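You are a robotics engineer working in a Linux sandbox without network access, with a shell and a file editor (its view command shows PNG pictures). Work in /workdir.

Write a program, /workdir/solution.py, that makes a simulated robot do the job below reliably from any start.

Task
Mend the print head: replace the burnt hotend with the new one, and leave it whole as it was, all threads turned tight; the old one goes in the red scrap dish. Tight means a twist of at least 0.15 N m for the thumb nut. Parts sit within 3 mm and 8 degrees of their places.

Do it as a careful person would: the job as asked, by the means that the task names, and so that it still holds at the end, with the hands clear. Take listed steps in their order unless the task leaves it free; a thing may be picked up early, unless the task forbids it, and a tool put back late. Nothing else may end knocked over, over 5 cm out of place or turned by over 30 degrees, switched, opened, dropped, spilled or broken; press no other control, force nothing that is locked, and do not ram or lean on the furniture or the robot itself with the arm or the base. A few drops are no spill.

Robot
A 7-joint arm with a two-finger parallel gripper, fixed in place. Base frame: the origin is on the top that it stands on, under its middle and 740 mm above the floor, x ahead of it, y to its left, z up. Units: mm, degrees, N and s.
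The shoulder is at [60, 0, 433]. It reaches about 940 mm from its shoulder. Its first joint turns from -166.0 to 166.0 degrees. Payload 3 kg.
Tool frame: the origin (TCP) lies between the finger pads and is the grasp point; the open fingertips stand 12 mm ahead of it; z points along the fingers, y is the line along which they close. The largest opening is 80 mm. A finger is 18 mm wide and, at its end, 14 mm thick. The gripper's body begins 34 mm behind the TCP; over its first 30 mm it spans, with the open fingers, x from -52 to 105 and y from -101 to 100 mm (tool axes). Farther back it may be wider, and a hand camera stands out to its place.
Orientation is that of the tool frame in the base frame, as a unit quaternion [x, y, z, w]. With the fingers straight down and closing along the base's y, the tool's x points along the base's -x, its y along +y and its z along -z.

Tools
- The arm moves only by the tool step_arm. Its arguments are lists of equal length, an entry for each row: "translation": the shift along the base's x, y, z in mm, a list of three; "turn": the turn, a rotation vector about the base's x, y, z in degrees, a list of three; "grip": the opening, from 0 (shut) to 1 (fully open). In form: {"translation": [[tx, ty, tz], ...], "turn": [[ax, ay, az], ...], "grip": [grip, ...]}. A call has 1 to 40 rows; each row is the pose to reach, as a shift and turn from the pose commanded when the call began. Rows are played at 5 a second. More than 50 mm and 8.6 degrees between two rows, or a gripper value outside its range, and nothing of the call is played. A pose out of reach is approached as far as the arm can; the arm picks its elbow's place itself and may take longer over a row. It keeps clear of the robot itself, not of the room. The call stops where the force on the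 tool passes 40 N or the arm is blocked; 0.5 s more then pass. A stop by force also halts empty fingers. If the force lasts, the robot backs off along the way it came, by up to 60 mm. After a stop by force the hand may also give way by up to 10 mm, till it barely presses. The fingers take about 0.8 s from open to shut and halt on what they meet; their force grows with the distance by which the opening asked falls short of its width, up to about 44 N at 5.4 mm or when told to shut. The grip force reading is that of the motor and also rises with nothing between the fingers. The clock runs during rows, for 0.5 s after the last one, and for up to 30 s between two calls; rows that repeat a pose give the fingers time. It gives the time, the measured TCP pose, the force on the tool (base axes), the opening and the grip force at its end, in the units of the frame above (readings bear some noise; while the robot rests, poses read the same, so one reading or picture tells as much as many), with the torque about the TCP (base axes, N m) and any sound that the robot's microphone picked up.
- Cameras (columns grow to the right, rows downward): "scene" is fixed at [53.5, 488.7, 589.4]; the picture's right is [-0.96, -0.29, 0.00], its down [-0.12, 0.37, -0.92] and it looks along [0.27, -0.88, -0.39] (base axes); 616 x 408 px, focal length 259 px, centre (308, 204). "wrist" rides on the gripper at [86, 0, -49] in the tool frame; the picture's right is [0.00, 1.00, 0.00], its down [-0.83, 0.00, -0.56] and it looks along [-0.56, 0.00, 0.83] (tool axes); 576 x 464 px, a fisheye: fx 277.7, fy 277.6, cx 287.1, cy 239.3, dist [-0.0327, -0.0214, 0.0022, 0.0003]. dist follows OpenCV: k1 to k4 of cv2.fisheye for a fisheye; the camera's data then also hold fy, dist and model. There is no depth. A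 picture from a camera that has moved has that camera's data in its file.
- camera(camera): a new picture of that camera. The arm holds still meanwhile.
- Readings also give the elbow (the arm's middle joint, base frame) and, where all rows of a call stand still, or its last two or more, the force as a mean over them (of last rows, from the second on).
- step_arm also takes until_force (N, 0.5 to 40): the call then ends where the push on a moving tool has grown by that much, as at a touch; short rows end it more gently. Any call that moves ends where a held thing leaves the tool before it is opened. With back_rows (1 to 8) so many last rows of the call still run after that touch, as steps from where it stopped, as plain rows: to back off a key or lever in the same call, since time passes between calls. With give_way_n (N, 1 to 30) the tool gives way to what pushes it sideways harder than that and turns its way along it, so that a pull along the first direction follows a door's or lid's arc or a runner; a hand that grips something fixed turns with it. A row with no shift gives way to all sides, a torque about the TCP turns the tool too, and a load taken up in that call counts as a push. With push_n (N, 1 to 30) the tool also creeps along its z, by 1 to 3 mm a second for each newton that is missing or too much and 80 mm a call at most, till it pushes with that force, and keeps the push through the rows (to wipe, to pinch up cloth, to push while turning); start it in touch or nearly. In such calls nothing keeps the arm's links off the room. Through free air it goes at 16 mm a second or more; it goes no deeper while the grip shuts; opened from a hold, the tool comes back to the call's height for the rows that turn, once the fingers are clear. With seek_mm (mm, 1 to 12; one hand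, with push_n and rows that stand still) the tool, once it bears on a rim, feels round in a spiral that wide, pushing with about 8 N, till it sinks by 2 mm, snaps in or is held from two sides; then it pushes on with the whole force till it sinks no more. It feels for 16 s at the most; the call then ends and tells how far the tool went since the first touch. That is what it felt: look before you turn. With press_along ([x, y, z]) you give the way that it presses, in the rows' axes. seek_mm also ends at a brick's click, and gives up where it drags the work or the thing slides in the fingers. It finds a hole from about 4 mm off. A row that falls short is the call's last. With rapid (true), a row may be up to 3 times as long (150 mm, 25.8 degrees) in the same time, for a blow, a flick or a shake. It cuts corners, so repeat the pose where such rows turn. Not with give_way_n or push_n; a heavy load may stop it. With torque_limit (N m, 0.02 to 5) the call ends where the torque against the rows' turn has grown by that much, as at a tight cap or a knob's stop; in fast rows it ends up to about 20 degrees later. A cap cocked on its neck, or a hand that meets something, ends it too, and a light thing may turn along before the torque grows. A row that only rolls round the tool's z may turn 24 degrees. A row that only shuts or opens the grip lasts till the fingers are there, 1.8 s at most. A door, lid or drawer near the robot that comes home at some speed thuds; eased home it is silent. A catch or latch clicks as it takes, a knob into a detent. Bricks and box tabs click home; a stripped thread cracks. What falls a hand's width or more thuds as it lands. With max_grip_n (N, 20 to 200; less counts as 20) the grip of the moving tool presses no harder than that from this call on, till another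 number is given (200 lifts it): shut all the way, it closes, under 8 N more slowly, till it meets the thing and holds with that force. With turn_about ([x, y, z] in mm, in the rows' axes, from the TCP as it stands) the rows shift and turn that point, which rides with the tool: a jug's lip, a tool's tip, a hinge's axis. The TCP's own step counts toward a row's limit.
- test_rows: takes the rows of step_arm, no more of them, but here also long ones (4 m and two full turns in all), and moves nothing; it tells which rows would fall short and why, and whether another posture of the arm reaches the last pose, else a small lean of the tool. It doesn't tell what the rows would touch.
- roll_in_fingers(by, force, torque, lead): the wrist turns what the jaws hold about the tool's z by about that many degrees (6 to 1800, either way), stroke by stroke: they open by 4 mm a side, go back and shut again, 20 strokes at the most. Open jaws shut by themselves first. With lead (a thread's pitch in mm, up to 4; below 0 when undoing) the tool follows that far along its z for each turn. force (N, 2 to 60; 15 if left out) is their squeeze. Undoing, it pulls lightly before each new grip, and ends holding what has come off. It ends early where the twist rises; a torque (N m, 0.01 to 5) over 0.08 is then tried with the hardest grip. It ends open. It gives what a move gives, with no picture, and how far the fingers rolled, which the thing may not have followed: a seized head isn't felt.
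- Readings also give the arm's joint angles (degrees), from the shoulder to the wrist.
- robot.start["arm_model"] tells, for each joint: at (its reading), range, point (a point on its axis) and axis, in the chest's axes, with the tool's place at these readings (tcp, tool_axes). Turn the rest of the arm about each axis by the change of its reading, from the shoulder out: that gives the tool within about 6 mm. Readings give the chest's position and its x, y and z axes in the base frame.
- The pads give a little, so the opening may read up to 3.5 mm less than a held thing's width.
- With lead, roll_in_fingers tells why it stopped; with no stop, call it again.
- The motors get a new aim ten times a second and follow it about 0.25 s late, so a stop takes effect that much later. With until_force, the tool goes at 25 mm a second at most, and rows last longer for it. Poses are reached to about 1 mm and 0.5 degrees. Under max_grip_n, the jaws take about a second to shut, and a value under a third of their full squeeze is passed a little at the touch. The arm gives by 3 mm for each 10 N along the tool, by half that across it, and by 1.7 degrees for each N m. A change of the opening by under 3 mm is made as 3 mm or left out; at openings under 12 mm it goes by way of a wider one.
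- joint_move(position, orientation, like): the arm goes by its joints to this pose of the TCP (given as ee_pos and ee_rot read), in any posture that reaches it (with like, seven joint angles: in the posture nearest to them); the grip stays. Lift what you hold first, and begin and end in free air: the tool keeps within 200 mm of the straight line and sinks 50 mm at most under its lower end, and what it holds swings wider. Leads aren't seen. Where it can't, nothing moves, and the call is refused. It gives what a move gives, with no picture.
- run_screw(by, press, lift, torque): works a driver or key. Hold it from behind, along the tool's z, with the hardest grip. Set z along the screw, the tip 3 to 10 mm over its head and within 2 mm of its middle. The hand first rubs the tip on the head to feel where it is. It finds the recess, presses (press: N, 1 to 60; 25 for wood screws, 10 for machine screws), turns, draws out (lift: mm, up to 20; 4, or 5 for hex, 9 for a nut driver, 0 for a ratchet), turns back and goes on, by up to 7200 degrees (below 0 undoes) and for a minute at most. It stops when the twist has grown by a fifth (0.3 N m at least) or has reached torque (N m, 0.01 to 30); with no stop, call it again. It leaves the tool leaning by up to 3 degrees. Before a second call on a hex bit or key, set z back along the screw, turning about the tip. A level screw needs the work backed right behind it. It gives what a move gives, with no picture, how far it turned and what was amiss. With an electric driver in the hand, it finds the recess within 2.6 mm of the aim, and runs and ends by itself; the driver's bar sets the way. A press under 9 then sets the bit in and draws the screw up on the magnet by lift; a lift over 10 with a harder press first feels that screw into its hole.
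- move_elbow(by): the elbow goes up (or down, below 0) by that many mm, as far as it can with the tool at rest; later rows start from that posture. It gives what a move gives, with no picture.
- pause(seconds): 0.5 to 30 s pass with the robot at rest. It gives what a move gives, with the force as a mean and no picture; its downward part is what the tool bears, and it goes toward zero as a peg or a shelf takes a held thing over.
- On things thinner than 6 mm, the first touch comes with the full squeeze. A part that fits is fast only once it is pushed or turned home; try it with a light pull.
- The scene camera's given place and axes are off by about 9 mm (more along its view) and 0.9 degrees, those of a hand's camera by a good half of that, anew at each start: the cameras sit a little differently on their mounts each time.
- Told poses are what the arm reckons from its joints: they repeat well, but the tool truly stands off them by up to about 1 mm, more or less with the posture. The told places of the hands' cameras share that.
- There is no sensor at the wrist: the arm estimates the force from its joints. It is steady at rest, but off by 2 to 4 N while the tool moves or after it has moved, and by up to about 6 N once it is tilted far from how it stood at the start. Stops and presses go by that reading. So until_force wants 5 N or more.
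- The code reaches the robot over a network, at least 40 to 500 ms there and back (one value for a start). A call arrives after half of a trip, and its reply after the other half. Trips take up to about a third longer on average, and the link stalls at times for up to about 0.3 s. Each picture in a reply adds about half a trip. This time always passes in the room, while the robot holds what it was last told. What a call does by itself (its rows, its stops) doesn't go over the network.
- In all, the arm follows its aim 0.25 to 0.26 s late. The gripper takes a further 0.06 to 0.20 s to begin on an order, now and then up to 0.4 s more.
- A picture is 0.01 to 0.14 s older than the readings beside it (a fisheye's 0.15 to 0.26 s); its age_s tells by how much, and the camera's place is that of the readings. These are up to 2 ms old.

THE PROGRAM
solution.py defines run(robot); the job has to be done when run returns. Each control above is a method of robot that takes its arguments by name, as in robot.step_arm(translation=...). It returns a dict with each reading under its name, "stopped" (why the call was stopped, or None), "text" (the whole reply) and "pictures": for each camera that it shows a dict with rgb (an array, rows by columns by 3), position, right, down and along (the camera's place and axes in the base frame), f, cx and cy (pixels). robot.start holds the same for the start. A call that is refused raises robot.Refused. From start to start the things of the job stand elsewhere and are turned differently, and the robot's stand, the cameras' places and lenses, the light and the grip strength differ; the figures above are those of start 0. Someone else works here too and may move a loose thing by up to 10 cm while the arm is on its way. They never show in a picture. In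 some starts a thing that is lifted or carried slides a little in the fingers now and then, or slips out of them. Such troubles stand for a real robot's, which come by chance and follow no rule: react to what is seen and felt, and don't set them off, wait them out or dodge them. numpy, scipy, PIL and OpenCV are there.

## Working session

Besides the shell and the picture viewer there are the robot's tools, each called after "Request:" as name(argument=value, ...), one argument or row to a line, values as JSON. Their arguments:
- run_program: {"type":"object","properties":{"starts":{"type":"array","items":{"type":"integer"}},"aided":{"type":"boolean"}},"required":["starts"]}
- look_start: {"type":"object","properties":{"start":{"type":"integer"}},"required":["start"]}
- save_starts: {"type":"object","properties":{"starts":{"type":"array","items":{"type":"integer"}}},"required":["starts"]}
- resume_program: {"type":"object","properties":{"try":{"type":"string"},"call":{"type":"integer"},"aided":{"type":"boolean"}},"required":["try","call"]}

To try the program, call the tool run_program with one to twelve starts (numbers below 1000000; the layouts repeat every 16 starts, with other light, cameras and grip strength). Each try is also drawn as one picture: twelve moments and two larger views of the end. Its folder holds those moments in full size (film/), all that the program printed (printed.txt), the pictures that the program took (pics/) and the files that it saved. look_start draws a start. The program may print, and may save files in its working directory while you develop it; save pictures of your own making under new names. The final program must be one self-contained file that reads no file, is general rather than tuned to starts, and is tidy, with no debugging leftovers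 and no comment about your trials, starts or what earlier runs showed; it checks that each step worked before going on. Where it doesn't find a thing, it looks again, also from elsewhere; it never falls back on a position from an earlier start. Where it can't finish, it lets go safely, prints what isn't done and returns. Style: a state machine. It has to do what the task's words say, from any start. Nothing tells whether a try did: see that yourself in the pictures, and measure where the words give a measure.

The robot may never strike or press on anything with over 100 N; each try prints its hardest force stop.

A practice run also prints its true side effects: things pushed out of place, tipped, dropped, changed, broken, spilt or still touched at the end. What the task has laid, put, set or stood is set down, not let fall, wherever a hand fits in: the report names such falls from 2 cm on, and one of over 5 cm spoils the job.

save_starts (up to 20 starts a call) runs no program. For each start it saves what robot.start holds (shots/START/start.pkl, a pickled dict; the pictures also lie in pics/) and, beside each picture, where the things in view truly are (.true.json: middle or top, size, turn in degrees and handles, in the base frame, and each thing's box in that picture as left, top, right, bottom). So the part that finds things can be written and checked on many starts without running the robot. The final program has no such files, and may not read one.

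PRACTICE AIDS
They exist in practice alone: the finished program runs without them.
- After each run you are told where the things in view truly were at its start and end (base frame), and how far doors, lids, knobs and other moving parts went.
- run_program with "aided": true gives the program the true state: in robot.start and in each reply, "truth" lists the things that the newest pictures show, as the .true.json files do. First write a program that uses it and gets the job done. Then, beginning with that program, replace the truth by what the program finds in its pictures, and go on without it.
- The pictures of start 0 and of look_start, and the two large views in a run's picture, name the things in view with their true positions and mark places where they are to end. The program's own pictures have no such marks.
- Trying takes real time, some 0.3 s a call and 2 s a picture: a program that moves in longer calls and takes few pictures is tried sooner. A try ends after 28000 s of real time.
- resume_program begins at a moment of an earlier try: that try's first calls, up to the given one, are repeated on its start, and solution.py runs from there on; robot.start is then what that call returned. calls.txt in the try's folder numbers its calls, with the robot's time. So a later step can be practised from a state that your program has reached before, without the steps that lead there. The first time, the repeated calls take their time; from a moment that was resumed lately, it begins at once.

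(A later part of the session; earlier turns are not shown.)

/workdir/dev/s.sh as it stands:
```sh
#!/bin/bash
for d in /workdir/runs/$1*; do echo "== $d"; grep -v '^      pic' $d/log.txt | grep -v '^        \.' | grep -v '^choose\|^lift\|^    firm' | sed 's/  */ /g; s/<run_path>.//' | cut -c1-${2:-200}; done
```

View /workdir/view/a.png

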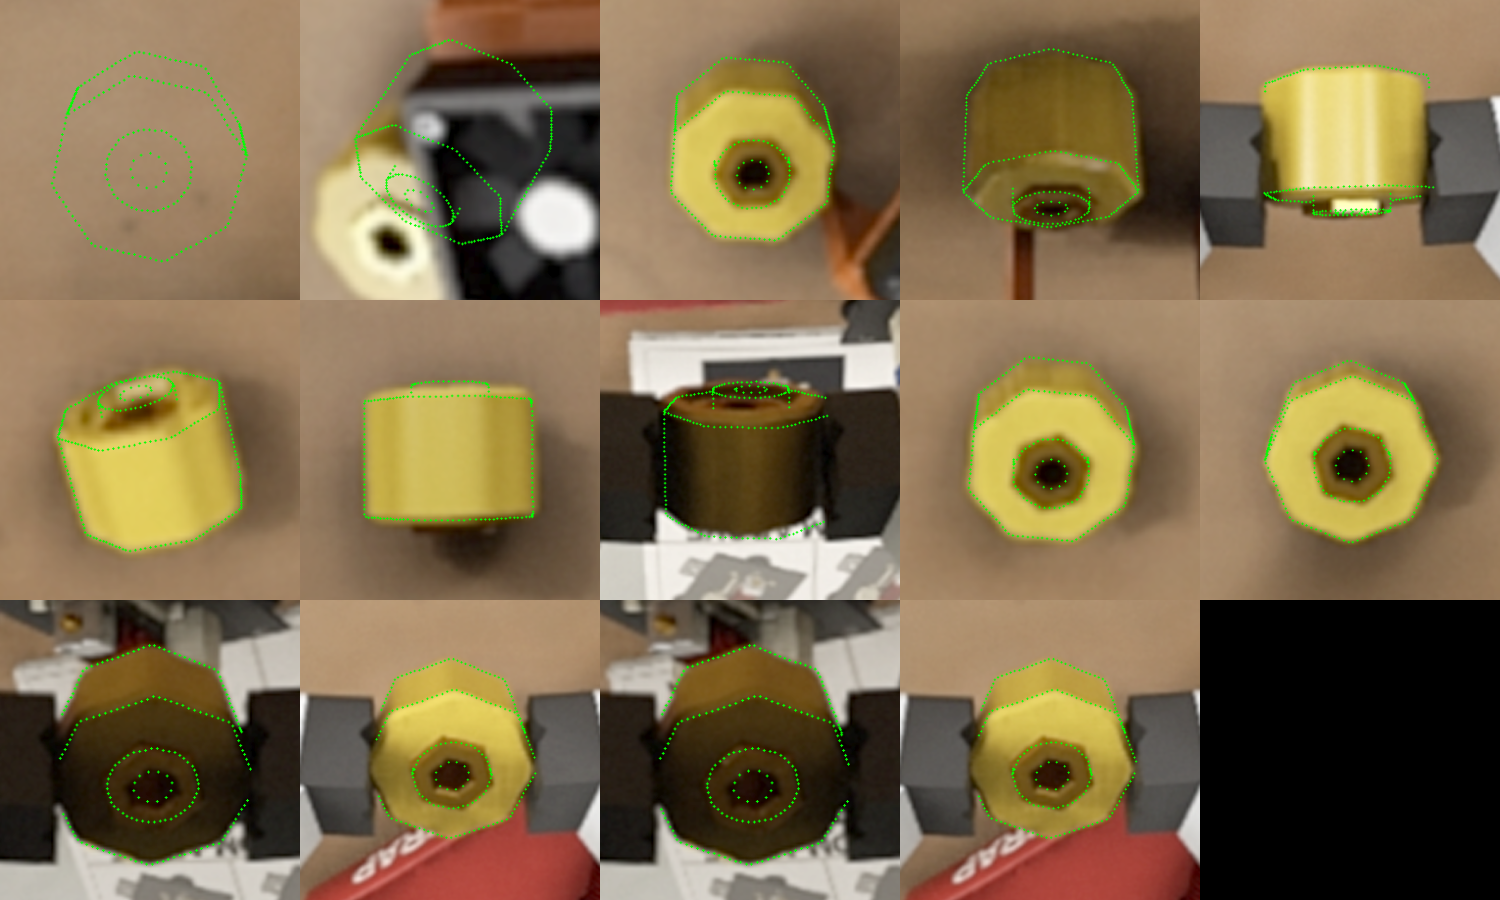

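```bash
cd /workdir/dev; ./s.sh 030_start6 140 | grep -v 'reviewed\|0.0 0.0 UNSURE\|sight \(scrap\|fan\|thumb\)\|^recover' | sed -n '/pick_up new/,$p' | head -135
```

```text
pick_up new hotend call 140 t 514.0
 sight clamp [-105.34 -160.43 -0.1 0. 0. 42.41] 0.26 0.47 UNSURE
 sight new hotend [-108.61 -11.8 -0.11 0. -0. 152.33] 0.7 0.84 
 sight clamp [-105.23 -161.38 -0.11 0. 0. 29.98] 0.27 0.52 UNSURE
 sight new hotend [-108.8 -12.44 -0.11 0. -0.01 151.95] 0.64 0.88 
 gripped new hotend [-0.1 0.03 0.1 -0. 0. -0. ] 20.6 [-1.5 -0.7 -0.9]
insert new hotend call 152 t 550.1
TROUBLE Trouble: it has to be taken anew
park new hotend call 154 t 553.3
 held new hotend [ 0.17 -0.12 -0.33 -0.15 0.01 0.25] vs usual [ 0.11 6.06 1.27 0.34 0.71 -179.91] 0.6 0.88 
 sight clamp [-100.58 -157.47 -0.13 0. 0. 22.59] 0.38 0.53 
 held new hotend [-0.29 -0.52 -0.03 -0.12 0. 0.09] vs usual [ 0.39 6.59 1.24 0.34 0.9 -179.82] 0.55 0.86 
 down [ 101.77 -160.7 -0.06 -0.74 -0.15 60.35]
pick_up new hotend call 162 t 579.5
 sight new hotend [ 101.96 -160.29 -0.16 0. -0. 60.1 ] 0.71 0.75 
 sight new hotend [ 101.16 -160.41 -0.19 0. -0. 59.64] 0.64 0.75 
 gripped new hotend [-0.03 -0.1 0.1 0. -0. -0. ] 20.6 [ 0.4 0.2 -0.8]
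insert new hotend call 175 t 617.1
 held new hotend [ 0.62 0.45 -0.13 0.08 -4.1 -0.14] vs usual [ 0.86 0.32 -0.4 -0.05 -4.31 0.03] 0.63 0.67 
TROUBLE Trouble: it has to be taken anew
park new hotend call 180 t 627.4
 held new hotend [-0.09 0.21 0.57 -0.22 0.03 0.4 ] vs usual [ 0.73 0.53 0.16 -0.29 -4.28 0.42] 0.59 0.64 
 down [ -49.63 -241.26 -0.05 -0.81 -4.32 -14.72]
pick_up new hotend call 186 t 646.5
 sight new hotend [ -49.77 -242.1 -0.09 0. 0. -14.33] 0.69 0.83 
 sight new hotend [ -49.85 -242.34 -0.12 0. 0. -14.79] 0.63 0.78 
 gripped new hotend [-0.09 0.05 -0.1 0. 0. 0. ] 20.6 [-0.4 -0.2 -1.4]
insert new hotend call 198 t 677.6
 held new hotend [ 0.15 0.92 -0.1 -0.03 -0.06 -0.03] vs usual [ 0.28 0.68 -0.6 -0.01 -0.31 -0.09] 0.59 0.66 
DROP new hotend at [ -1. -15. 130.] out
TROUBLE Trouble: it has slipped out of the fingers (test)
 dropped at [ -6.91 -129.52 39.99 -0.43 -0.38 16.2 ]
locate new hotend call 206 t 693.8
 sight clamp [ -98.78 -159.67 -0.18 0. 0. 29.85] 0.73 0.86 
 sight new hotend [ -4.24 -1.44 38.41 -16.28 26.87 168.49] 0.4 0.81 askew won; lying NONE
pick_up new hotend call 211 t 701.5
 sight new hotend [-18.37 1.18 48.26 128.28 4.44 105.66] 0.35 0.82 askew won; lying NONE
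make_room new hotend call 214 t 717.4
shove new hotend call 214 t 717.4
 shove [-18.37 1.18 48.26 128.28 4.44 105.66] [ 25.61 -1.58 52.41 -127.28 127.28 0.01] [-140. 0. -0.]
TROUBLE Trouble: it was hemmed in, and has been pushed
locate new hotend call 221 t 742.7
 sight new hotend [-185.51 -49.99 10.15 0.01 84. 0.01] 0.57 0.81 | askew [-185.53 -49.71 10.36 1.27 85.11 0.8 ] 0.58 0.81 
pick_up new hotend call 227 t 750.9
 sight new hotend [-185.85 -49.62 10.92 0.51 90. -0.5 ] 0.57 0.82 
 sight new hotend [-185.9 -50.38 10.95 0.97 90. -0.97] 0.53 0.86 
 gripped new hotend [-0. -0.07 0.07 0. 0. -0. ] 67.2 [ 0.5 -0.7 -1.1]
insert new hotend call 239 t 797.0
TROUBLE Trouble: it has to be taken anew
park new hotend call 241 t 800.0
 held new hotend [ 2.68 0.31 0.89 -0.03 -8.08 -0.53] vs usual [ 0.71 -2.96 0.53 -37.01 36.05 84.02] 0.51 0.48 
 held new hotend [ 0.06 0.06 0.18 -0.21 -0.05 -0.21] vs usual [ 0.65 -2.79 0.62 -37.18 35.78 83.92] 0.53 0.49 
TROUBLE Trouble: the arm has fallen short
park new hotend call 248 t 822.8
 held new hotend [-0.12 0.05 0. -0.07 -0.07 -0.19] vs usual [ 0.59 -2.87 0.7 -37.23 35.6 83.78] 0.54 0.48 
TROUBLE Trouble: it has not come down where it should
TROUBLE Trouble: the arm has fallen short
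TROUBLE Trouble: the arm has fallen short
locate new hotend call 258 t 842.3
 sight clamp [-105.21 -150.46 -0.25 0.01 0. 9.08] 0.69 0.9 
 sight new hotend [-108.92 -219.38 21.8 -55.5 -163.2 -3.89] 0.56 0.72 | askew [-109.03 -219.33 21.88 -55.34 -163.95 -3.67] 0.56 0.72 
pick_up new hotend call 264 t 854.3
 sight new hotend [-110.98 -218.16 21.84 -57.48 -170.57 -0. ] 0.67 0.79 
 sight new hotend [-101.58 -225.34 11.8 -31.31 -92.2 -28.2 ] 0.57 0.85 
 sight new hotend [-109.65 -219.19 21.49 -55.93 -165.07 -2.94] 0.56 0.81 
 sight new hotend [-109.87 -218.98 21.57 -56.19 -166.99 -1.97] 0.56 0.8 
 gripped new hotend [-0.43 0.24 -0.13 -0. 0. -0. ] 67.2 [-1.4 -2.4 -1.6]
insert new hotend call 281 t 922.2
TROUBLE Trouble: it has to be taken anew
park new hotend call 283 t 925.5
 held new hotend [ 0.01 0.94 0.43 -0.49 0.08 0.26] vs usual [ 0.03 -2.67 15.99 -105.11 -104.29 -37.57] 0.47 0.53 
 down [ -59.05 -241.81 19.24 -148.31 -19.02 -86.09]
pick_up new hotend call 290 t 946.3
 sight new hotend [ -59.2 -241.26 -0.09 -0. 0. -164.97] 0.57 0.67 
 sight new hotend [ -59.37 -243.18 -0.28 -0. 0.01 -164.9 ] 0.57 0.57 
 gripped new hotend [-0. -0. -0. 0. -0. 0.] 20.8 [ 0.3 0.3 -2.8]
insert new hotend call 303 t 979.1
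 held new hotend [-1.87 0.05 -0.02 -0.04 8.04 -0.07] vs usual [-1.41 0.26 -0.16 -0.43 8.17 -0.21] 0.53 0.64 
TROUBLE Trouble: it has to be taken anew
park new hotend call 309 t 992.3
 held new hotend [-0.22 -0.06 -0.15 0.01 0. -0.05] vs usual [-1.65 0.2 -0.27 -0.42 8.17 -0.25] 0.46 0.62 
 down [ -51.5 -240.54 -0.38 0.62 8.29 -15.37]
locate fan duct call 315 t 1010.3
pick_up new hotend call 321 t 1018.7
 sight new hotend [ -40.21 -244.9 9.73 -11.03 -83.48 -12.25] 0.49 0.81 
 sight new hotend [ -40.49 -245.71 9.01 -11.31 -83.45 -12.57] 0.47 0.63 
 gripped new hotend [ 0.23 -0.42 -0.31 0. 0. 0. ] 67.2 [-1.5 0.4 -0.9]
insert new hotend call 333 t 1061.6
TROUBLE Trouble: it has to be taken anew
park new hotend call 335 t 1064.8
 held new hotend [-1.29 0.76 -1.11 -1.02 3.36 -0.22] vs usual [ 0.9 12.99 2.49 45.85 -47.1 80.25] 0.53 0.65 
 down [ -96.9 -240.42 2.67 -1.08 -17.66 -0.4 ]
pick_up new hotend call 341 t 1082.1
 sight new hotend [ -96.04 -239.99 -0.09 0. 0. 1.84] 0.59 0.76 
 sight new hotend [ -96.05 -239.46 -0.1 0.01 0. 1.48] 0.65 0.79 
 gripped new hotend [-0.01 -0.07 0.02 -0.49 0.3 -0. ] 20.6 [-0.7 0.3 -0.4]
insert new hotend call 354 t 1115.3
 held new hotend [-0.07 0.23 -0.25 0.06 -0. 0.07] vs usual [-0.21 0.45 -0.73 -0.13 0.17 -0.13] 0.6 0.68 
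 tried [-0. -0. 0. -0.] -> [ 0.05 -0.36 5.26 -0.15] [-1.4 -2.3 4. ]
 tried [-0. 2. 0. -0.] -> [0.12 2.22 5.15 0.32] [-1. -1.8 4. ]
 tried [-0. -2. -0. -0.] -> [ 0.14 -1.77 4.96 0.32] [-0.9 -1.6 1.1]
 tried [-0. 4. 0. -0.] -> [-0.02 3.95 5.16 -0.04] [-2.1 -4.5 3.6]
 tried [-0. -4. 0. -0.] -> [ 0.17 -3.85 4.85 0.32] [ 0.5 -2.6 4.6]
TROUBLE Trouble: its neck does not find the rib
park new hotend call 377 t 1151.8
 held new hotend [ 0.27 -0.29 -0.14 0.13 -0.04 0.1 ] vs usual [ 0.06 0.16 -0.87 -0. 0.12 -0.03] 0.55 0.64 
 down [ -49.79 -241.72 -0.99 0.06 0.02 -14.92]
pick_up new hotend call 383 t 1171.2
 sight new hotend [ -50.11 -241.98 -0.07 0. 0. -14.45] 0.71 0.83 
 sight new hotend [ -49.96 -242.02 -0.1 0. 0. -14.92] 0.63 0.79 
 gripped new hotend [ 0.09 -0.05 0. -0. -0. 0. ] 20.6 [ 0. -0.4 -0.7]
insert new hotend call 395 t 1202.3
 held new hotend [-0.06 0.13 -0.42 -0.05 -0.01 -0.16] vs usual [ 0.06 0.04 -0.51 0.05 0.04 -0.09] 0.62 0.67 
 tried [-0. -0. 0. -0.] -> [-0.55 0.49 3.29 0.1 ] [-1. -1.7 -2.5]
 walls [ 1.04 -0.38 1.04] [-0.3 1.04 3.2 0.01 0.15 0.1 ]
 seated new hotend [-0.1 1.14 -0.81 0.12 0.19 0.1 ] from goal [-0.1 1.14 -0.81 0.12 0.19 0.1 ] [-0.6 -1.9 0. ]
verify new hotend call 410 t 1230.1
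 checked new hotend [-0.02 0.51 0.27 0.03 0.03 0.07] 0.53 0.81 
pick_up clamp call 418 t 1239.9
 sight clamp [-105.3 -149.8 -0.25 0. 0. 8.99] 0.77 0.88 
 sight clamp [-106.02 -150.3 -0.42 0. 0. 8.81] 0.65 0.89 
 gripped clamp [-0. -0. 0.1 0. 0. -0. ] 15.4 [-0.8 -0.6 -1.4]
insert clamp call 431 t 1272.1
 held clamp [-1.12 -0.03 -0.09 -0.01 -0.11 -0.39] vs usual [-1.17 -0.09 0.3 -0.16 0.1 -0.59] 0.63 0.8 
DROP clamp at [-39. -41. 130.] in
TROUBLE Trouble: it has slipped out of the fingers (test)
 dropped at [-1.34 24.29 40. -0.14 -0.15 -0.71]
locate clamp call 440 t 1288.5
 sight clamp [ 71.46 -90.46 0.19 -150.39 46.61 74.77] 0.44 0.54 askew won; lying [ 69.5 -93.21 17.38 -160.22 65.42 21.1 ] 0.51 0.33 UNSURE
pick_up clamp call 445 t 1299.2
 sight clamp [ 71.85 -94.39 0.01 0. -0.01 131.96] 0.44 0.91 | askew [ 72.12 -82.4 -9.61 -55.08 -144.57 28.69] 0.59 0.84 
make_room clamp call 448 t 1310.7
shove clamp call 448 t 1310.7
 shove [ 71.85 -94.39 0.01 0. 0. -48.04] [ 54.35 -56.14 22.1 -142.8 109.58 0. ] [ 40.12 -149.72 -0. ]
TROUBLE Trouble: it was hemmed in, and has been pushed
```

```bash
cd /workdir/dev; ls -la; wc -l p*.py; cat p1_shapes.py
```

```text
total 17316
drwxr-xr-x 3 agent agent     4096 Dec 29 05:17 .
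drwxr-xr-x 8 agent agent     4096 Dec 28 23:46 ..
drwxr-xr-x 2 agent agent     4096 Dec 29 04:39 bak
-rw-r--r-- 1 agent agent     3086 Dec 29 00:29 base.py
-rw-r--r-- 1 agent agent      370 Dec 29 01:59 build.py
-rw-r--r-- 1 agent agent     4982 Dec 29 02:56 cal.pkl
-rw-r--r-- 1 agent agent     2466 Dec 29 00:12 cal0.py
-rw-r--r-- 1 agent agent     4982 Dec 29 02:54 cal_old.pkl
-rw-r--r-- 1 agent agent      176 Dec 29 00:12 cam14.npy
-rw-r--r-- 1 agent agent      176 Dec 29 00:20 cam14b.npy
-rw-r--r-- 1 agent agent 12680519 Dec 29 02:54 cs.pkl
-rw-r--r-- 1 agent agent     1559 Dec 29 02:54 cs.py
-rw-r--r-- 1 agent agent      927 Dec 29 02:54 cs2.py
-rw-r--r-- 1 agent agent  4706808 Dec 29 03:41 cs3.pkl
-rw-r--r-- 1 agent agent     2509 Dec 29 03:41 cs3.py
-rw-r--r-- 1 agent agent      896 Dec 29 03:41 cs4.py
-rw-r--r-- 1 agent agent     1294 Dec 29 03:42 cs5.py
-rw-r--r-- 1 agent agent      919 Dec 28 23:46 e1.py
-rw-r--r-- 1 agent agent      937 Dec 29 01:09 e10.py
-rw-r--r-- 1 agent agent      844 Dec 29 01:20 e11.py
-rw-r--r-- 1 agent agent      521 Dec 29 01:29 e12.py
-rw-r--r-- 1 agent agent      650 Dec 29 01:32 e13.py
-rw-r--r-- 1 agent agent      799 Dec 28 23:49 e2.py
-rw-r--r-- 1 agent agent      969 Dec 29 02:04 e20.py
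-rw-r--r-- 1 agent agent      433 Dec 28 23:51 e3.py
-rw-r--r-- 1 agent agent     1468 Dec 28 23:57 e4.py
-rw-r--r-- 1 agent agent     1238 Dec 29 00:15 e5.py
-rw-r--r-- 1 agent agent     1307 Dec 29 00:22 e6.py
-rw-r--r-- 1 agent agent      500 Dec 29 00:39 e7.py
-rw-r--r-- 1 agent agent      724 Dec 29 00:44 e8.py
-rw-r--r-- 1 agent agent      892 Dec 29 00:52 e9.py
-rw-r--r-- 1 agent agent      348 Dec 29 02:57 ed.py
-rw-r--r-- 1 agent agent      238 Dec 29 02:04 ex.py
-rw-r--r-- 1 agent agent      620 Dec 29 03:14 g.py
-rw-r--r-- 1 agent agent     2540 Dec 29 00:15 geo.py
-rw-r--r-- 1 agent agent     1748 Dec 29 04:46 h1.py
-rw-r--r-- 1 agent agent     3974 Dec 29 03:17 log.py
-rw-r--r-- 1 agent agent     8668 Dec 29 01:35 old_p1.py
-rw-r--r-- 1 agent agent    11290 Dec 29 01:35 old_p2.py
-rw-r--r-- 1 agent agent    15661 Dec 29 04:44 p1_shapes.py
-rw-r--r-- 1 agent agent    29181 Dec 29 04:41 p2_vision.py
-rw-r--r-- 1 agent agent     7210 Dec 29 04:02 p3_arm.py
-rw-r--r-- 1 agent agent    38204 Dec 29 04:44 p4_job.py
-rwxr-xr-x 1 agent agent      212 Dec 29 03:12 s.sh
-rw-r--r-- 1 agent agent     1041 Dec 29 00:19 s1.py
-rw-r--r-- 1 agent agent     1519 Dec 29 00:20 s2.py
-rw-r--r-- 1 agent agent     1722 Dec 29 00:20 shape.json
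-rw-r--r-- 1 agent agent     5677 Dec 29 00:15 shape.py
-rw-r--r-- 1 agent agent     1293 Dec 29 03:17 t1.py
-rw-r--r-- 1 agent agent      626 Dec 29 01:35 t2.py
-rw-r--r-- 1 agent agent     1103 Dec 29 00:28 t3.py
-rw-r--r-- 1 agent agent      590 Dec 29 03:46 t4.py
-rw-r--r-- 1 agent agent     1080 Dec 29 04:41 t5.py
-rw-r--r-- 1 agent agent     3511 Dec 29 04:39 tl.py
-rw-r--r-- 1 agent agent     1301 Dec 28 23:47 vw.py
-rw-r--r-- 1 agent agent     1412 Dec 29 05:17 x1.py
-rw-r--r-- 1 agent agent     4849 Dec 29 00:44 xb.py
  369 p1_shapes.py
  596 p2_vision.py
  157 p3_arm.py
  821 p4_job.py
 1943 total
"""Replace the burnt hotend of a print head.

The job runs as a state machine (class Job). The parts are found by their colours in the
wrist camera's pictures and measured by fitting the edges of solid models to them.
Units are mm, degrees, N and N m. A pose is a 4 x 4 matrix.
"""
import collections
import contextlib
import enum
import functools
import itertools
from dataclasses import dataclass, replace

import cv2
import numpy as np
from scipy import ndimage
from scipy.spatial.transform import Rotation


# ---------------------------------------------------------------- poses

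def pose(x=0.0, y=0.0, z=0.0, yaw=0.0, turn=None):
    """A pose from a place and a yaw, or from a place and a rotation vector."""
    matrix = np.eye(4)
    vector = (0, 0, yaw) if turn is None else turn
    matrix[:3, :3] = Rotation.from_rotvec(np.array(vector, float), degrees=True).as_matrix()
    matrix[:3, 3] = x, y, z
    return matrix


def inverse(frame):
    return np.linalg.inv(frame)


def carry(frame, points):
    """Points of a frame, in the axes that the frame is given in."""
    return np.asarray(points, float) @ frame[:3, :3].T + frame[:3, 3]


def shifted(frame, shift):
    return pose(*shift) @ frame


def raised(frame, height):
    return shifted(frame, (0, 0, height))


def lifted_to(frame, height):
    return raised(frame, max(0.0, height - frame[2, 3]))


def nudged(frame, step, pivot):
    """A pose shifted by step[:3] and turned by step[3:] about a pivot, in outer axes."""
    return pose(*(pivot + step[:3]), turn=step[3:]) @ pose(*-pivot) @ frame


def turn_between(start, end):
    """The rotation vector, in outer axes, that turns one pose into another."""
    return Rotation.from_matrix(end[:3, :3] @ start[:3, :3].T).as_rotvec(degrees=True)


def gap_between(first, second):
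    """The distance and the angle between two poses."""
    return (np.linalg.norm(first[:3, 3] - second[:3, 3]),
            np.linalg.norm(turn_between(first, second)))


def bearing(vector):
    return np.degrees(np.arctan2(vector[1], vector[0]))


def wrapped(angle):
    return (angle + 180) % 360 - 180


def lean(frame):
    """The angle between a frame's z and the vertical."""
    return np.degrees(np.arccos(np.clip(frame[2, 2], -1, 1)))


def hand_down(x, y, z, yaw):
    """The tool with its fingers down and its camera looking toward the bearing yaw."""
    return pose(x, y, z, yaw) @ pose(turn=(0, 180, 0))


def tilt_onto(start, end):
    """The shortest rotation vector that turns one direction into another."""
    axis = np.cross(start, end)
    size = np.linalg.norm(axis)
    return axis / max(size, 1e-9) * np.degrees(np.arctan2(size, np.dot(start, end)))


def tilt_and_yaw(tool):
    """A tool's orientation as a level rotation vector applied to a hand_down with a yaw."""
    tilt = tilt_onto((0, 0, -1), tool[:3, 2])
    return tilt, bearing((pose(turn=-tilt) @ tool)[:3, 1]) - 90


# ---------------------------------------------------------------- solid models

COLOURS = ("none", "black", "white", "metal", "red", "orange", "yellow", "blue")
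HOTEND_AXIS = 11.0
FIN_PITCH = 3.71


class Solid:
    """The convex body between two polygons with equal numbers of corners."""

    def __init__(self, colour, lower, upper, round_side=False):
        lower, upper = np.array(lower, float), np.array(upper, float)
        self.code = COLOURS.index(colour)
        self.corners = np.vstack([lower, upper])
        count = len(lower)
        spread = [0, count // 3, 2 * count // 3]
        foot, top = self._plane(*lower[spread]), self._plane(*upper[spread])
        sides = [self._plane(lower[i - 1], lower[i], upper[i]) for i in range(count)]
        self.planes = np.array(sides + [foot, top])
        self.edges = []
        for i, side in enumerate(sides):
            self.edges += [(lower[i - 1], lower[i], side, foot, False),
                           (upper[i - 1], upper[i], side, top, False),
                           (lower[i - 1], upper[i - 1], side, sides[i - 1], round_side)]

    def _plane(self, a, b, c):
        (x, y, z), (u, v, w) = b - a, c - a
        normal = np.array([y * w - z * v, z * u - x * w, x * v - y * u])
        normal *= np.sign(normal @ (a - self.corners.mean(0))) / np.linalg.norm(normal)
        return np.append(normal, normal @ a)


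def rectangle(xs, ys, z):
    return [(xs[0], ys[0], z), (xs[1], ys[0], z), (xs[1], ys[1], z), (xs[0], ys[1], z)]


def block(colour, xs, ys, zs):
    return Solid(colour, *[rectangle(xs, ys, z) for z in zs])


def ring(count):
    angles = np.arange(count) * 2 * np.pi / count
    return np.column_stack([np.cos(angles), np.sin(angles)])


def post(colour, x, y, radius, zs, count=12):
    """An upright cylinder."""
    outline = ring(count) * radius + (x, y)
    return Solid(colour, *[[(a, b, z) for a, b in outline] for z in zs], round_side=True)


def disc(colour, radius, ys, count=20):
    """A cylinder on the hotend's axis."""
    outline = ring(count) * radius + (0, HOTEND_AXIS)
    return Solid(colour, *[[(x, y, z) for x, z in outline] for y in ys], round_side=True)


class Model:
    """Solids that move as one, with points sampled along their edges."""

    def __init__(self, solids, spacing=1.5):
        self.solids = solids
        self.corners = np.vstack([solid.corners for solid in solids])
        self.middle = (self.corners.min(0) + self.corners.max(0)) / 2
        self.radius = np.linalg.norm(self.corners - self.middle, axis=1).max()
        self.planes = np.vstack([solid.planes for solid in solids])
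        self.first_planes = np.cumsum([0] + [len(solid.planes) for solid in solids[:-1]])
        self.first_corners = np.cumsum([0] + [len(solid.corners) for solid in solids[:-1]])
        samples = []
        for solid in solids:
            for a, b, left, right, round_side in solid.edges:
                length = np.linalg.norm(b - a)
                count = round(length / spacing) if length < 0.5 else max(1, int(length / spacing))
                samples += [(a + (b - a) * (i + 0.5) / count, (b - a) / length,
                             left[:3], right[:3], round_side) for i in range(count)]
        self.points, self.tangents, self.left, self.right, self.round_side = map(
            np.array, zip(*samples))

    def hides(self, points, eye):
        """Which points cannot be seen from the eye (all in the model's axes)."""
        slope = (eye - points) @ self.planes[:, :3].T
        depth = self.planes[:, 3] - points @ self.planes[:, :3].T
        crossing = depth / np.where(np.abs(slope) < 1e-9, 1e-9, slope)
        enter = np.maximum.reduceat(np.where(slope < 0, crossing, 0), self.first_planes, 1)
        leave = np.minimum.reduceat(np.where(slope < 0, 1, crossing), self.first_planes, 1)
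        return (enter < leave).any(1)

    def distance(self, points):
        """A lower bound of each point's distance to the model, negative inside."""
        outside = points @ self.planes[:, :3].T - self.planes[:, 3]
        return np.maximum.reduceat(outside, self.first_planes, 1).min(1)

    def edges_seen(self, eye):
        """The indices of the edge points that show from the eye."""
        sight = eye - self.points
        left, right = (self.left * sight).sum(1) > 0, (self.right * sight).sum(1) > 0
        index = np.flatnonzero(np.where(self.round_side, left != right, left | right))
        lifted = self.points[index] + 0.06 * (self.left[index] + self.right[index])
        return index[~self.hides(lifted, eye)]


def gap_of_bodies(first, second, gap=20.0):
    """The gap between two bodies, each a (model, pose) pair, if it is less than the one given."""
    for (model, frame), (other, other_frame) in ((first, second), (second, first)):
        points = carry(inverse(frame) @ other_frame, other.points)
        near = points[((points > model.corners.min(0) - gap)
                       & (points < model.corners.max(0) + gap)).all(1)]
        if len(near):
            gap = min(gap, model.distance(near).min())
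        if gap <= 0:
            break
    return gap


def lowest(model, frame):
    """The height of a body's lowest point."""
    return carry(frame, model.corners)[:, 2].min()


def distance_to(points, bodies):
    """The least distance between some points and some bodies."""
    return min(model.distance(carry(inverse(frame), points)).min() for model, frame in bodies)


@functools.lru_cache
def finger_model(opening):
    """Both fingers, a little oversize, in the tool's axes."""
    solids = []
    for side in (-1, 1):
        def section(inner, outer, z):
            return rectangle((-10, 10), side * (opening / 2 + np.array([inner, outer])), z)
        solids += [Solid("black", section(0, 15, 12), section(0, 15, -9)),
                   Solid("white", section(6, 15, -5), section(10, 27, -22)),
                   Solid("white", section(0, 27, -22), section(0, 27, -40))]
    return Model(solids, spacing=3)


# The gripper's body, its cable box, the camera with its stalk, and the wrist.
PALM = Model(
    [Solid("white", rectangle((-23, 23), (-102, 102), -34), rectangle((-33, 33), (-102, 102), -130)),
     block("black", (-53, 0), (-18, 18), (-80, -34)),
     block("black", (66, 108), (-18, 18), (-85, -34)),
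     block("black", (20, 70), (-8, 8), (-100, -58)),
     post("white", 0, 0, 50, (-250, -95))], spacing=6)

# A part's frame lies in the middle of its foot. The carriage's frame lies on the table,
# with y along the hotend, from the nozzle toward the clamp.
CARRIAGE = Model(
    [block("black", (-45, 45), (-42, 68), (30.5, 33.6)),
     block("white", (-7, 7), (-27, 11), (33.6, 39)),
     block("white", (-12, 12), (20.4, 25.5), (33.6, 44.2)),
     post("metal", 20, 24, 2.5, (58, 73.7)),
     post("metal", -20, 24, 2.5, (58, 64.6))]
    + [block("white", np.multiply(side, xs), ys, zs) for side in (-1, 1) for xs, ys, zs in (
        ((12.1, 27.9), (16, 32), (33.6, 58)),
        ((6.5, 12.1), (20.4, 25.5), (44.2, 55)),
        ((13.1, 16.6), (-21, 11.2), (33.6, 38.6)),
        ((16.3, 22.1), (-24.5, -20.2), (33.6, 39.2)),
        ((16.3, 22.1), (10.4, 14.7), (33.6, 39.2)))])

UNDERSIDE = Model([block("none", (-45, 45), (-43, 68), (0, 30.4)),
                   block("none", (-53, 53), (1, 25), (0, 7))], spacing=4)

HEATER_Y = -21.9
HEATER = Model(     # the hotend's block, with the cartridge that runs across it
    [block("metal", (-9, 9), (-27.5, -16.3), (0, 18.5)),
     Solid("metal", *[[(x, y, z) for y, z in ring(12) * 2.7 + (HEATER_Y, 4.6)] for x in (-9.5, 9.5)],
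           round_side=True)], spacing=1.0)
BARREL = Model(     # the rest of it, which is round
    [disc("metal", 3.1, (-31.8, -27.5), 8), disc("metal", 2, (-16.3, -13), 8),
     disc("red", 5, (-13, 16), 10), disc("red", 8, (16, 20.1)), disc("red", 6.1, (20.1, 26.1)),
     disc("red", 8, (26.1, 30.1)), disc("black", 4, (30.1, 34.1), 12)]
    + [disc("red", 11, (-13.1 + FIN_PITCH * i, -11.5 + FIN_PITCH * i)) for i in range(8)])
HOTEND = Model(HEATER.solids + BARREL.solids)

CLAMP = Model(
    [block("blue", (-27.9, 27.9), (-7.95, 7.95), (0.1, 10.1)),
     block("blue", (-4.7, 4.7), (-7.9, 7.9), (10.1, 16.9)),
     post("blue", -20, 0, 3.15, (10.09, 10.11)), post("blue", 20, 0, 3.15, (10.09, 10.11))],
    spacing=1.0)

NUT_ENDS = 2.6, 18.95       # of its octagonal body; a brass boss stands out below
NUT = Model(
    [post("yellow", 0, 0, 12.68, NUT_ENDS, 8), post("yellow", 0, 0, 5.6, (0, 18.96)),
     post("black", 0, 0, 2.4, (-0.01, 0)), post("black", 0, 0, 2.4, (18.96, 18.97))], spacing=0.7)

DUCT = Model(
    [block("orange", (-20.4, -16.9), (-15.1, 15.1), (0, 30.2)),
     block("orange", (16.9, 20.4), (-15.1, 15.1), (0, 30.2)),
     block("orange", (-20.4, 20.4), (-15.1, 15.1), (30.2, 32.8)),
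     block("black", (-15, 15), (-15, 15), (32.8, 41.9)),
     post("white", 0, 0, 4.1, (41.9, 41.92))], spacing=1.2)

DISH_FLOOR = 4.0
DISH = Model(
    [block("red", (-63, 63), (-48, 48), (0, DISH_FLOOR))]
    + [block("red", np.multiply(side, xs), np.multiply(side, ys), (4, 28)) for side in (-1, 1)
       for xs, ys in (((61, 69), (-50, 50)), ((-65, 65), (46, 54)))], spacing=4)
DISH_INSIDE = Model([block("red", (-54, 54), (-39, 39), (DISH_FLOOR, 22))], spacing=40)


@dataclass(frozen=True, eq=False)
class Kind:
    """What is known beforehand about a kind of thing; all is given in its own frame."""

    model: Model
    colour: str
    rests: tuple = ((0, 0, 0),)     # the turns from upright in which it lies still
    symmetry: int = 2               # how often it looks the same in a turn about its z
    seat: np.ndarray = None         # its place on the carriage
    grip: np.ndarray = None         # the tool's usual place on it
    pinches: tuple = ()             # (point, direction, width) where jaws fit, the usual first
    lookalikes: tuple = ()          # changes of pose that a fit may mistake for none

    @property
    def width(self):
        return self.pinches[0][2]

    @property
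    def round(self):
        """Whether its turn about its own z is of no account."""
        return self.symmetry > 2

    def twin_nearest(self, frame, reference):
        """Of the poses that look like the frame, the one most like the reference."""
        twins = [frame @ pose(yaw=360 * i / self.symmetry) for i in range(self.symmetry)]
        return min(twins, key=lambda twin: gap_between(twin, reference)[1])

    def misfit(self, frame, reference):
        """The distance and the angle between two poses, as far as they matter."""
        distance, angle = gap_between(self.twin_nearest(frame, reference), reference)
        return distance, lean(inverse(reference) @ frame) if self.round else angle

    def lying(self, x, y, yaw, rest=(0, 0, 0)):
        """Its pose at rest on the table, with its middle over a given point."""
        frame = pose(yaw=yaw) @ pose(turn=rest)
        middle = carry(frame, self.model.middle)
        return shifted(frame, (x - middle[0], y - middle[1], -lowest(self.model, frame)))

    def settled(self, frame):
        """The nearest pose at rest on the table."""
        ups = [(frame @ pose(yaw=360 * i / self.symmetry))[:3, :3] @ pose(turn=rest)[2, :3]
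               for i in range(self.symmetry) for rest in self.rests]
        tilt = tilt_onto(max(ups, key=lambda up: up[2]), (0, 0, 1))
        rest = turn_between(np.eye(4), pose(turn=tilt) @ frame)
        return self.lying(*carry(frame, self.model.middle)[:2], 0, rest)


X_AXIS, Y_AXIS, Z_AXIS = np.eye(3)

HOTEND_KIND = Kind(
    HOTEND, "red", ((0, 0, 0), (0, 90, 0), (0, 180, 0), (0, -90, 0)), 1,
    pose(0, 0, 39), hand_down(0, 3, 16, 90),
    (((0, 3, 11), X_AXIS, 22), ((0, -7, 11), X_AXIS, 22), ((0, 1, 11), Y_AXIS, 66),
     *[((0, 0, 11), (x, 0, z), 22) for x, z in ring(12)[1:6]]),
    tuple(pose(y=fins * FIN_PITCH) for fins in (-1, -0.45, 0.45, 1)))
BURNT_KIND = replace(HOTEND_KIND, rests=((0, 0, 0),))   # it may lie in the dish any side up
CLAMP_KIND = Kind(
    CLAMP, "blue", ((0, 0, 0), (90, 0, 0), (0, 165, 0), (0, 90, 0)), 2,
    pose(0, 24, 58), hand_down(0, 0, 17, 0),
    (((0, 0, 9), Y_AXIS, 16), ((0, 0, 6), X_AXIS, 56), ((0, 0, 8.5), Z_AXIS, 17)))
NUT_KIND = Kind(
    NUT, "yellow", ((0, 0, 0), (88.7, -17.7, 17.7), (180, 0, 0)), 8,
    pose(20, 24, 68), hand_down(0, 0, 18.5, 90),
    (*[((0, 0, 11), (x, y, 0), 24) for x, y in ring(24)[:3]], ((0, 0, 10), Z_AXIS, 20)),
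    (*[pose(yaw=yaw) for yaw in (-15, -5, 5, 15)], pose(z=NUT_ENDS[1], turn=(180, 0, 0))))
DUCT_KIND = Kind(
    DUCT, "orange", ((0, 0, 0), (90, 0, 0), (0, 90, 0), (180, 0, 0)), 2,
    pose(0, -5, 34), hand_down(0, 0, 26, 90),
    (((0, 0, 23), X_AXIS, 41), ((0, 0, 32), Y_AXIS, 30)))
DISH_KIND = Kind(DISH, "red")
```

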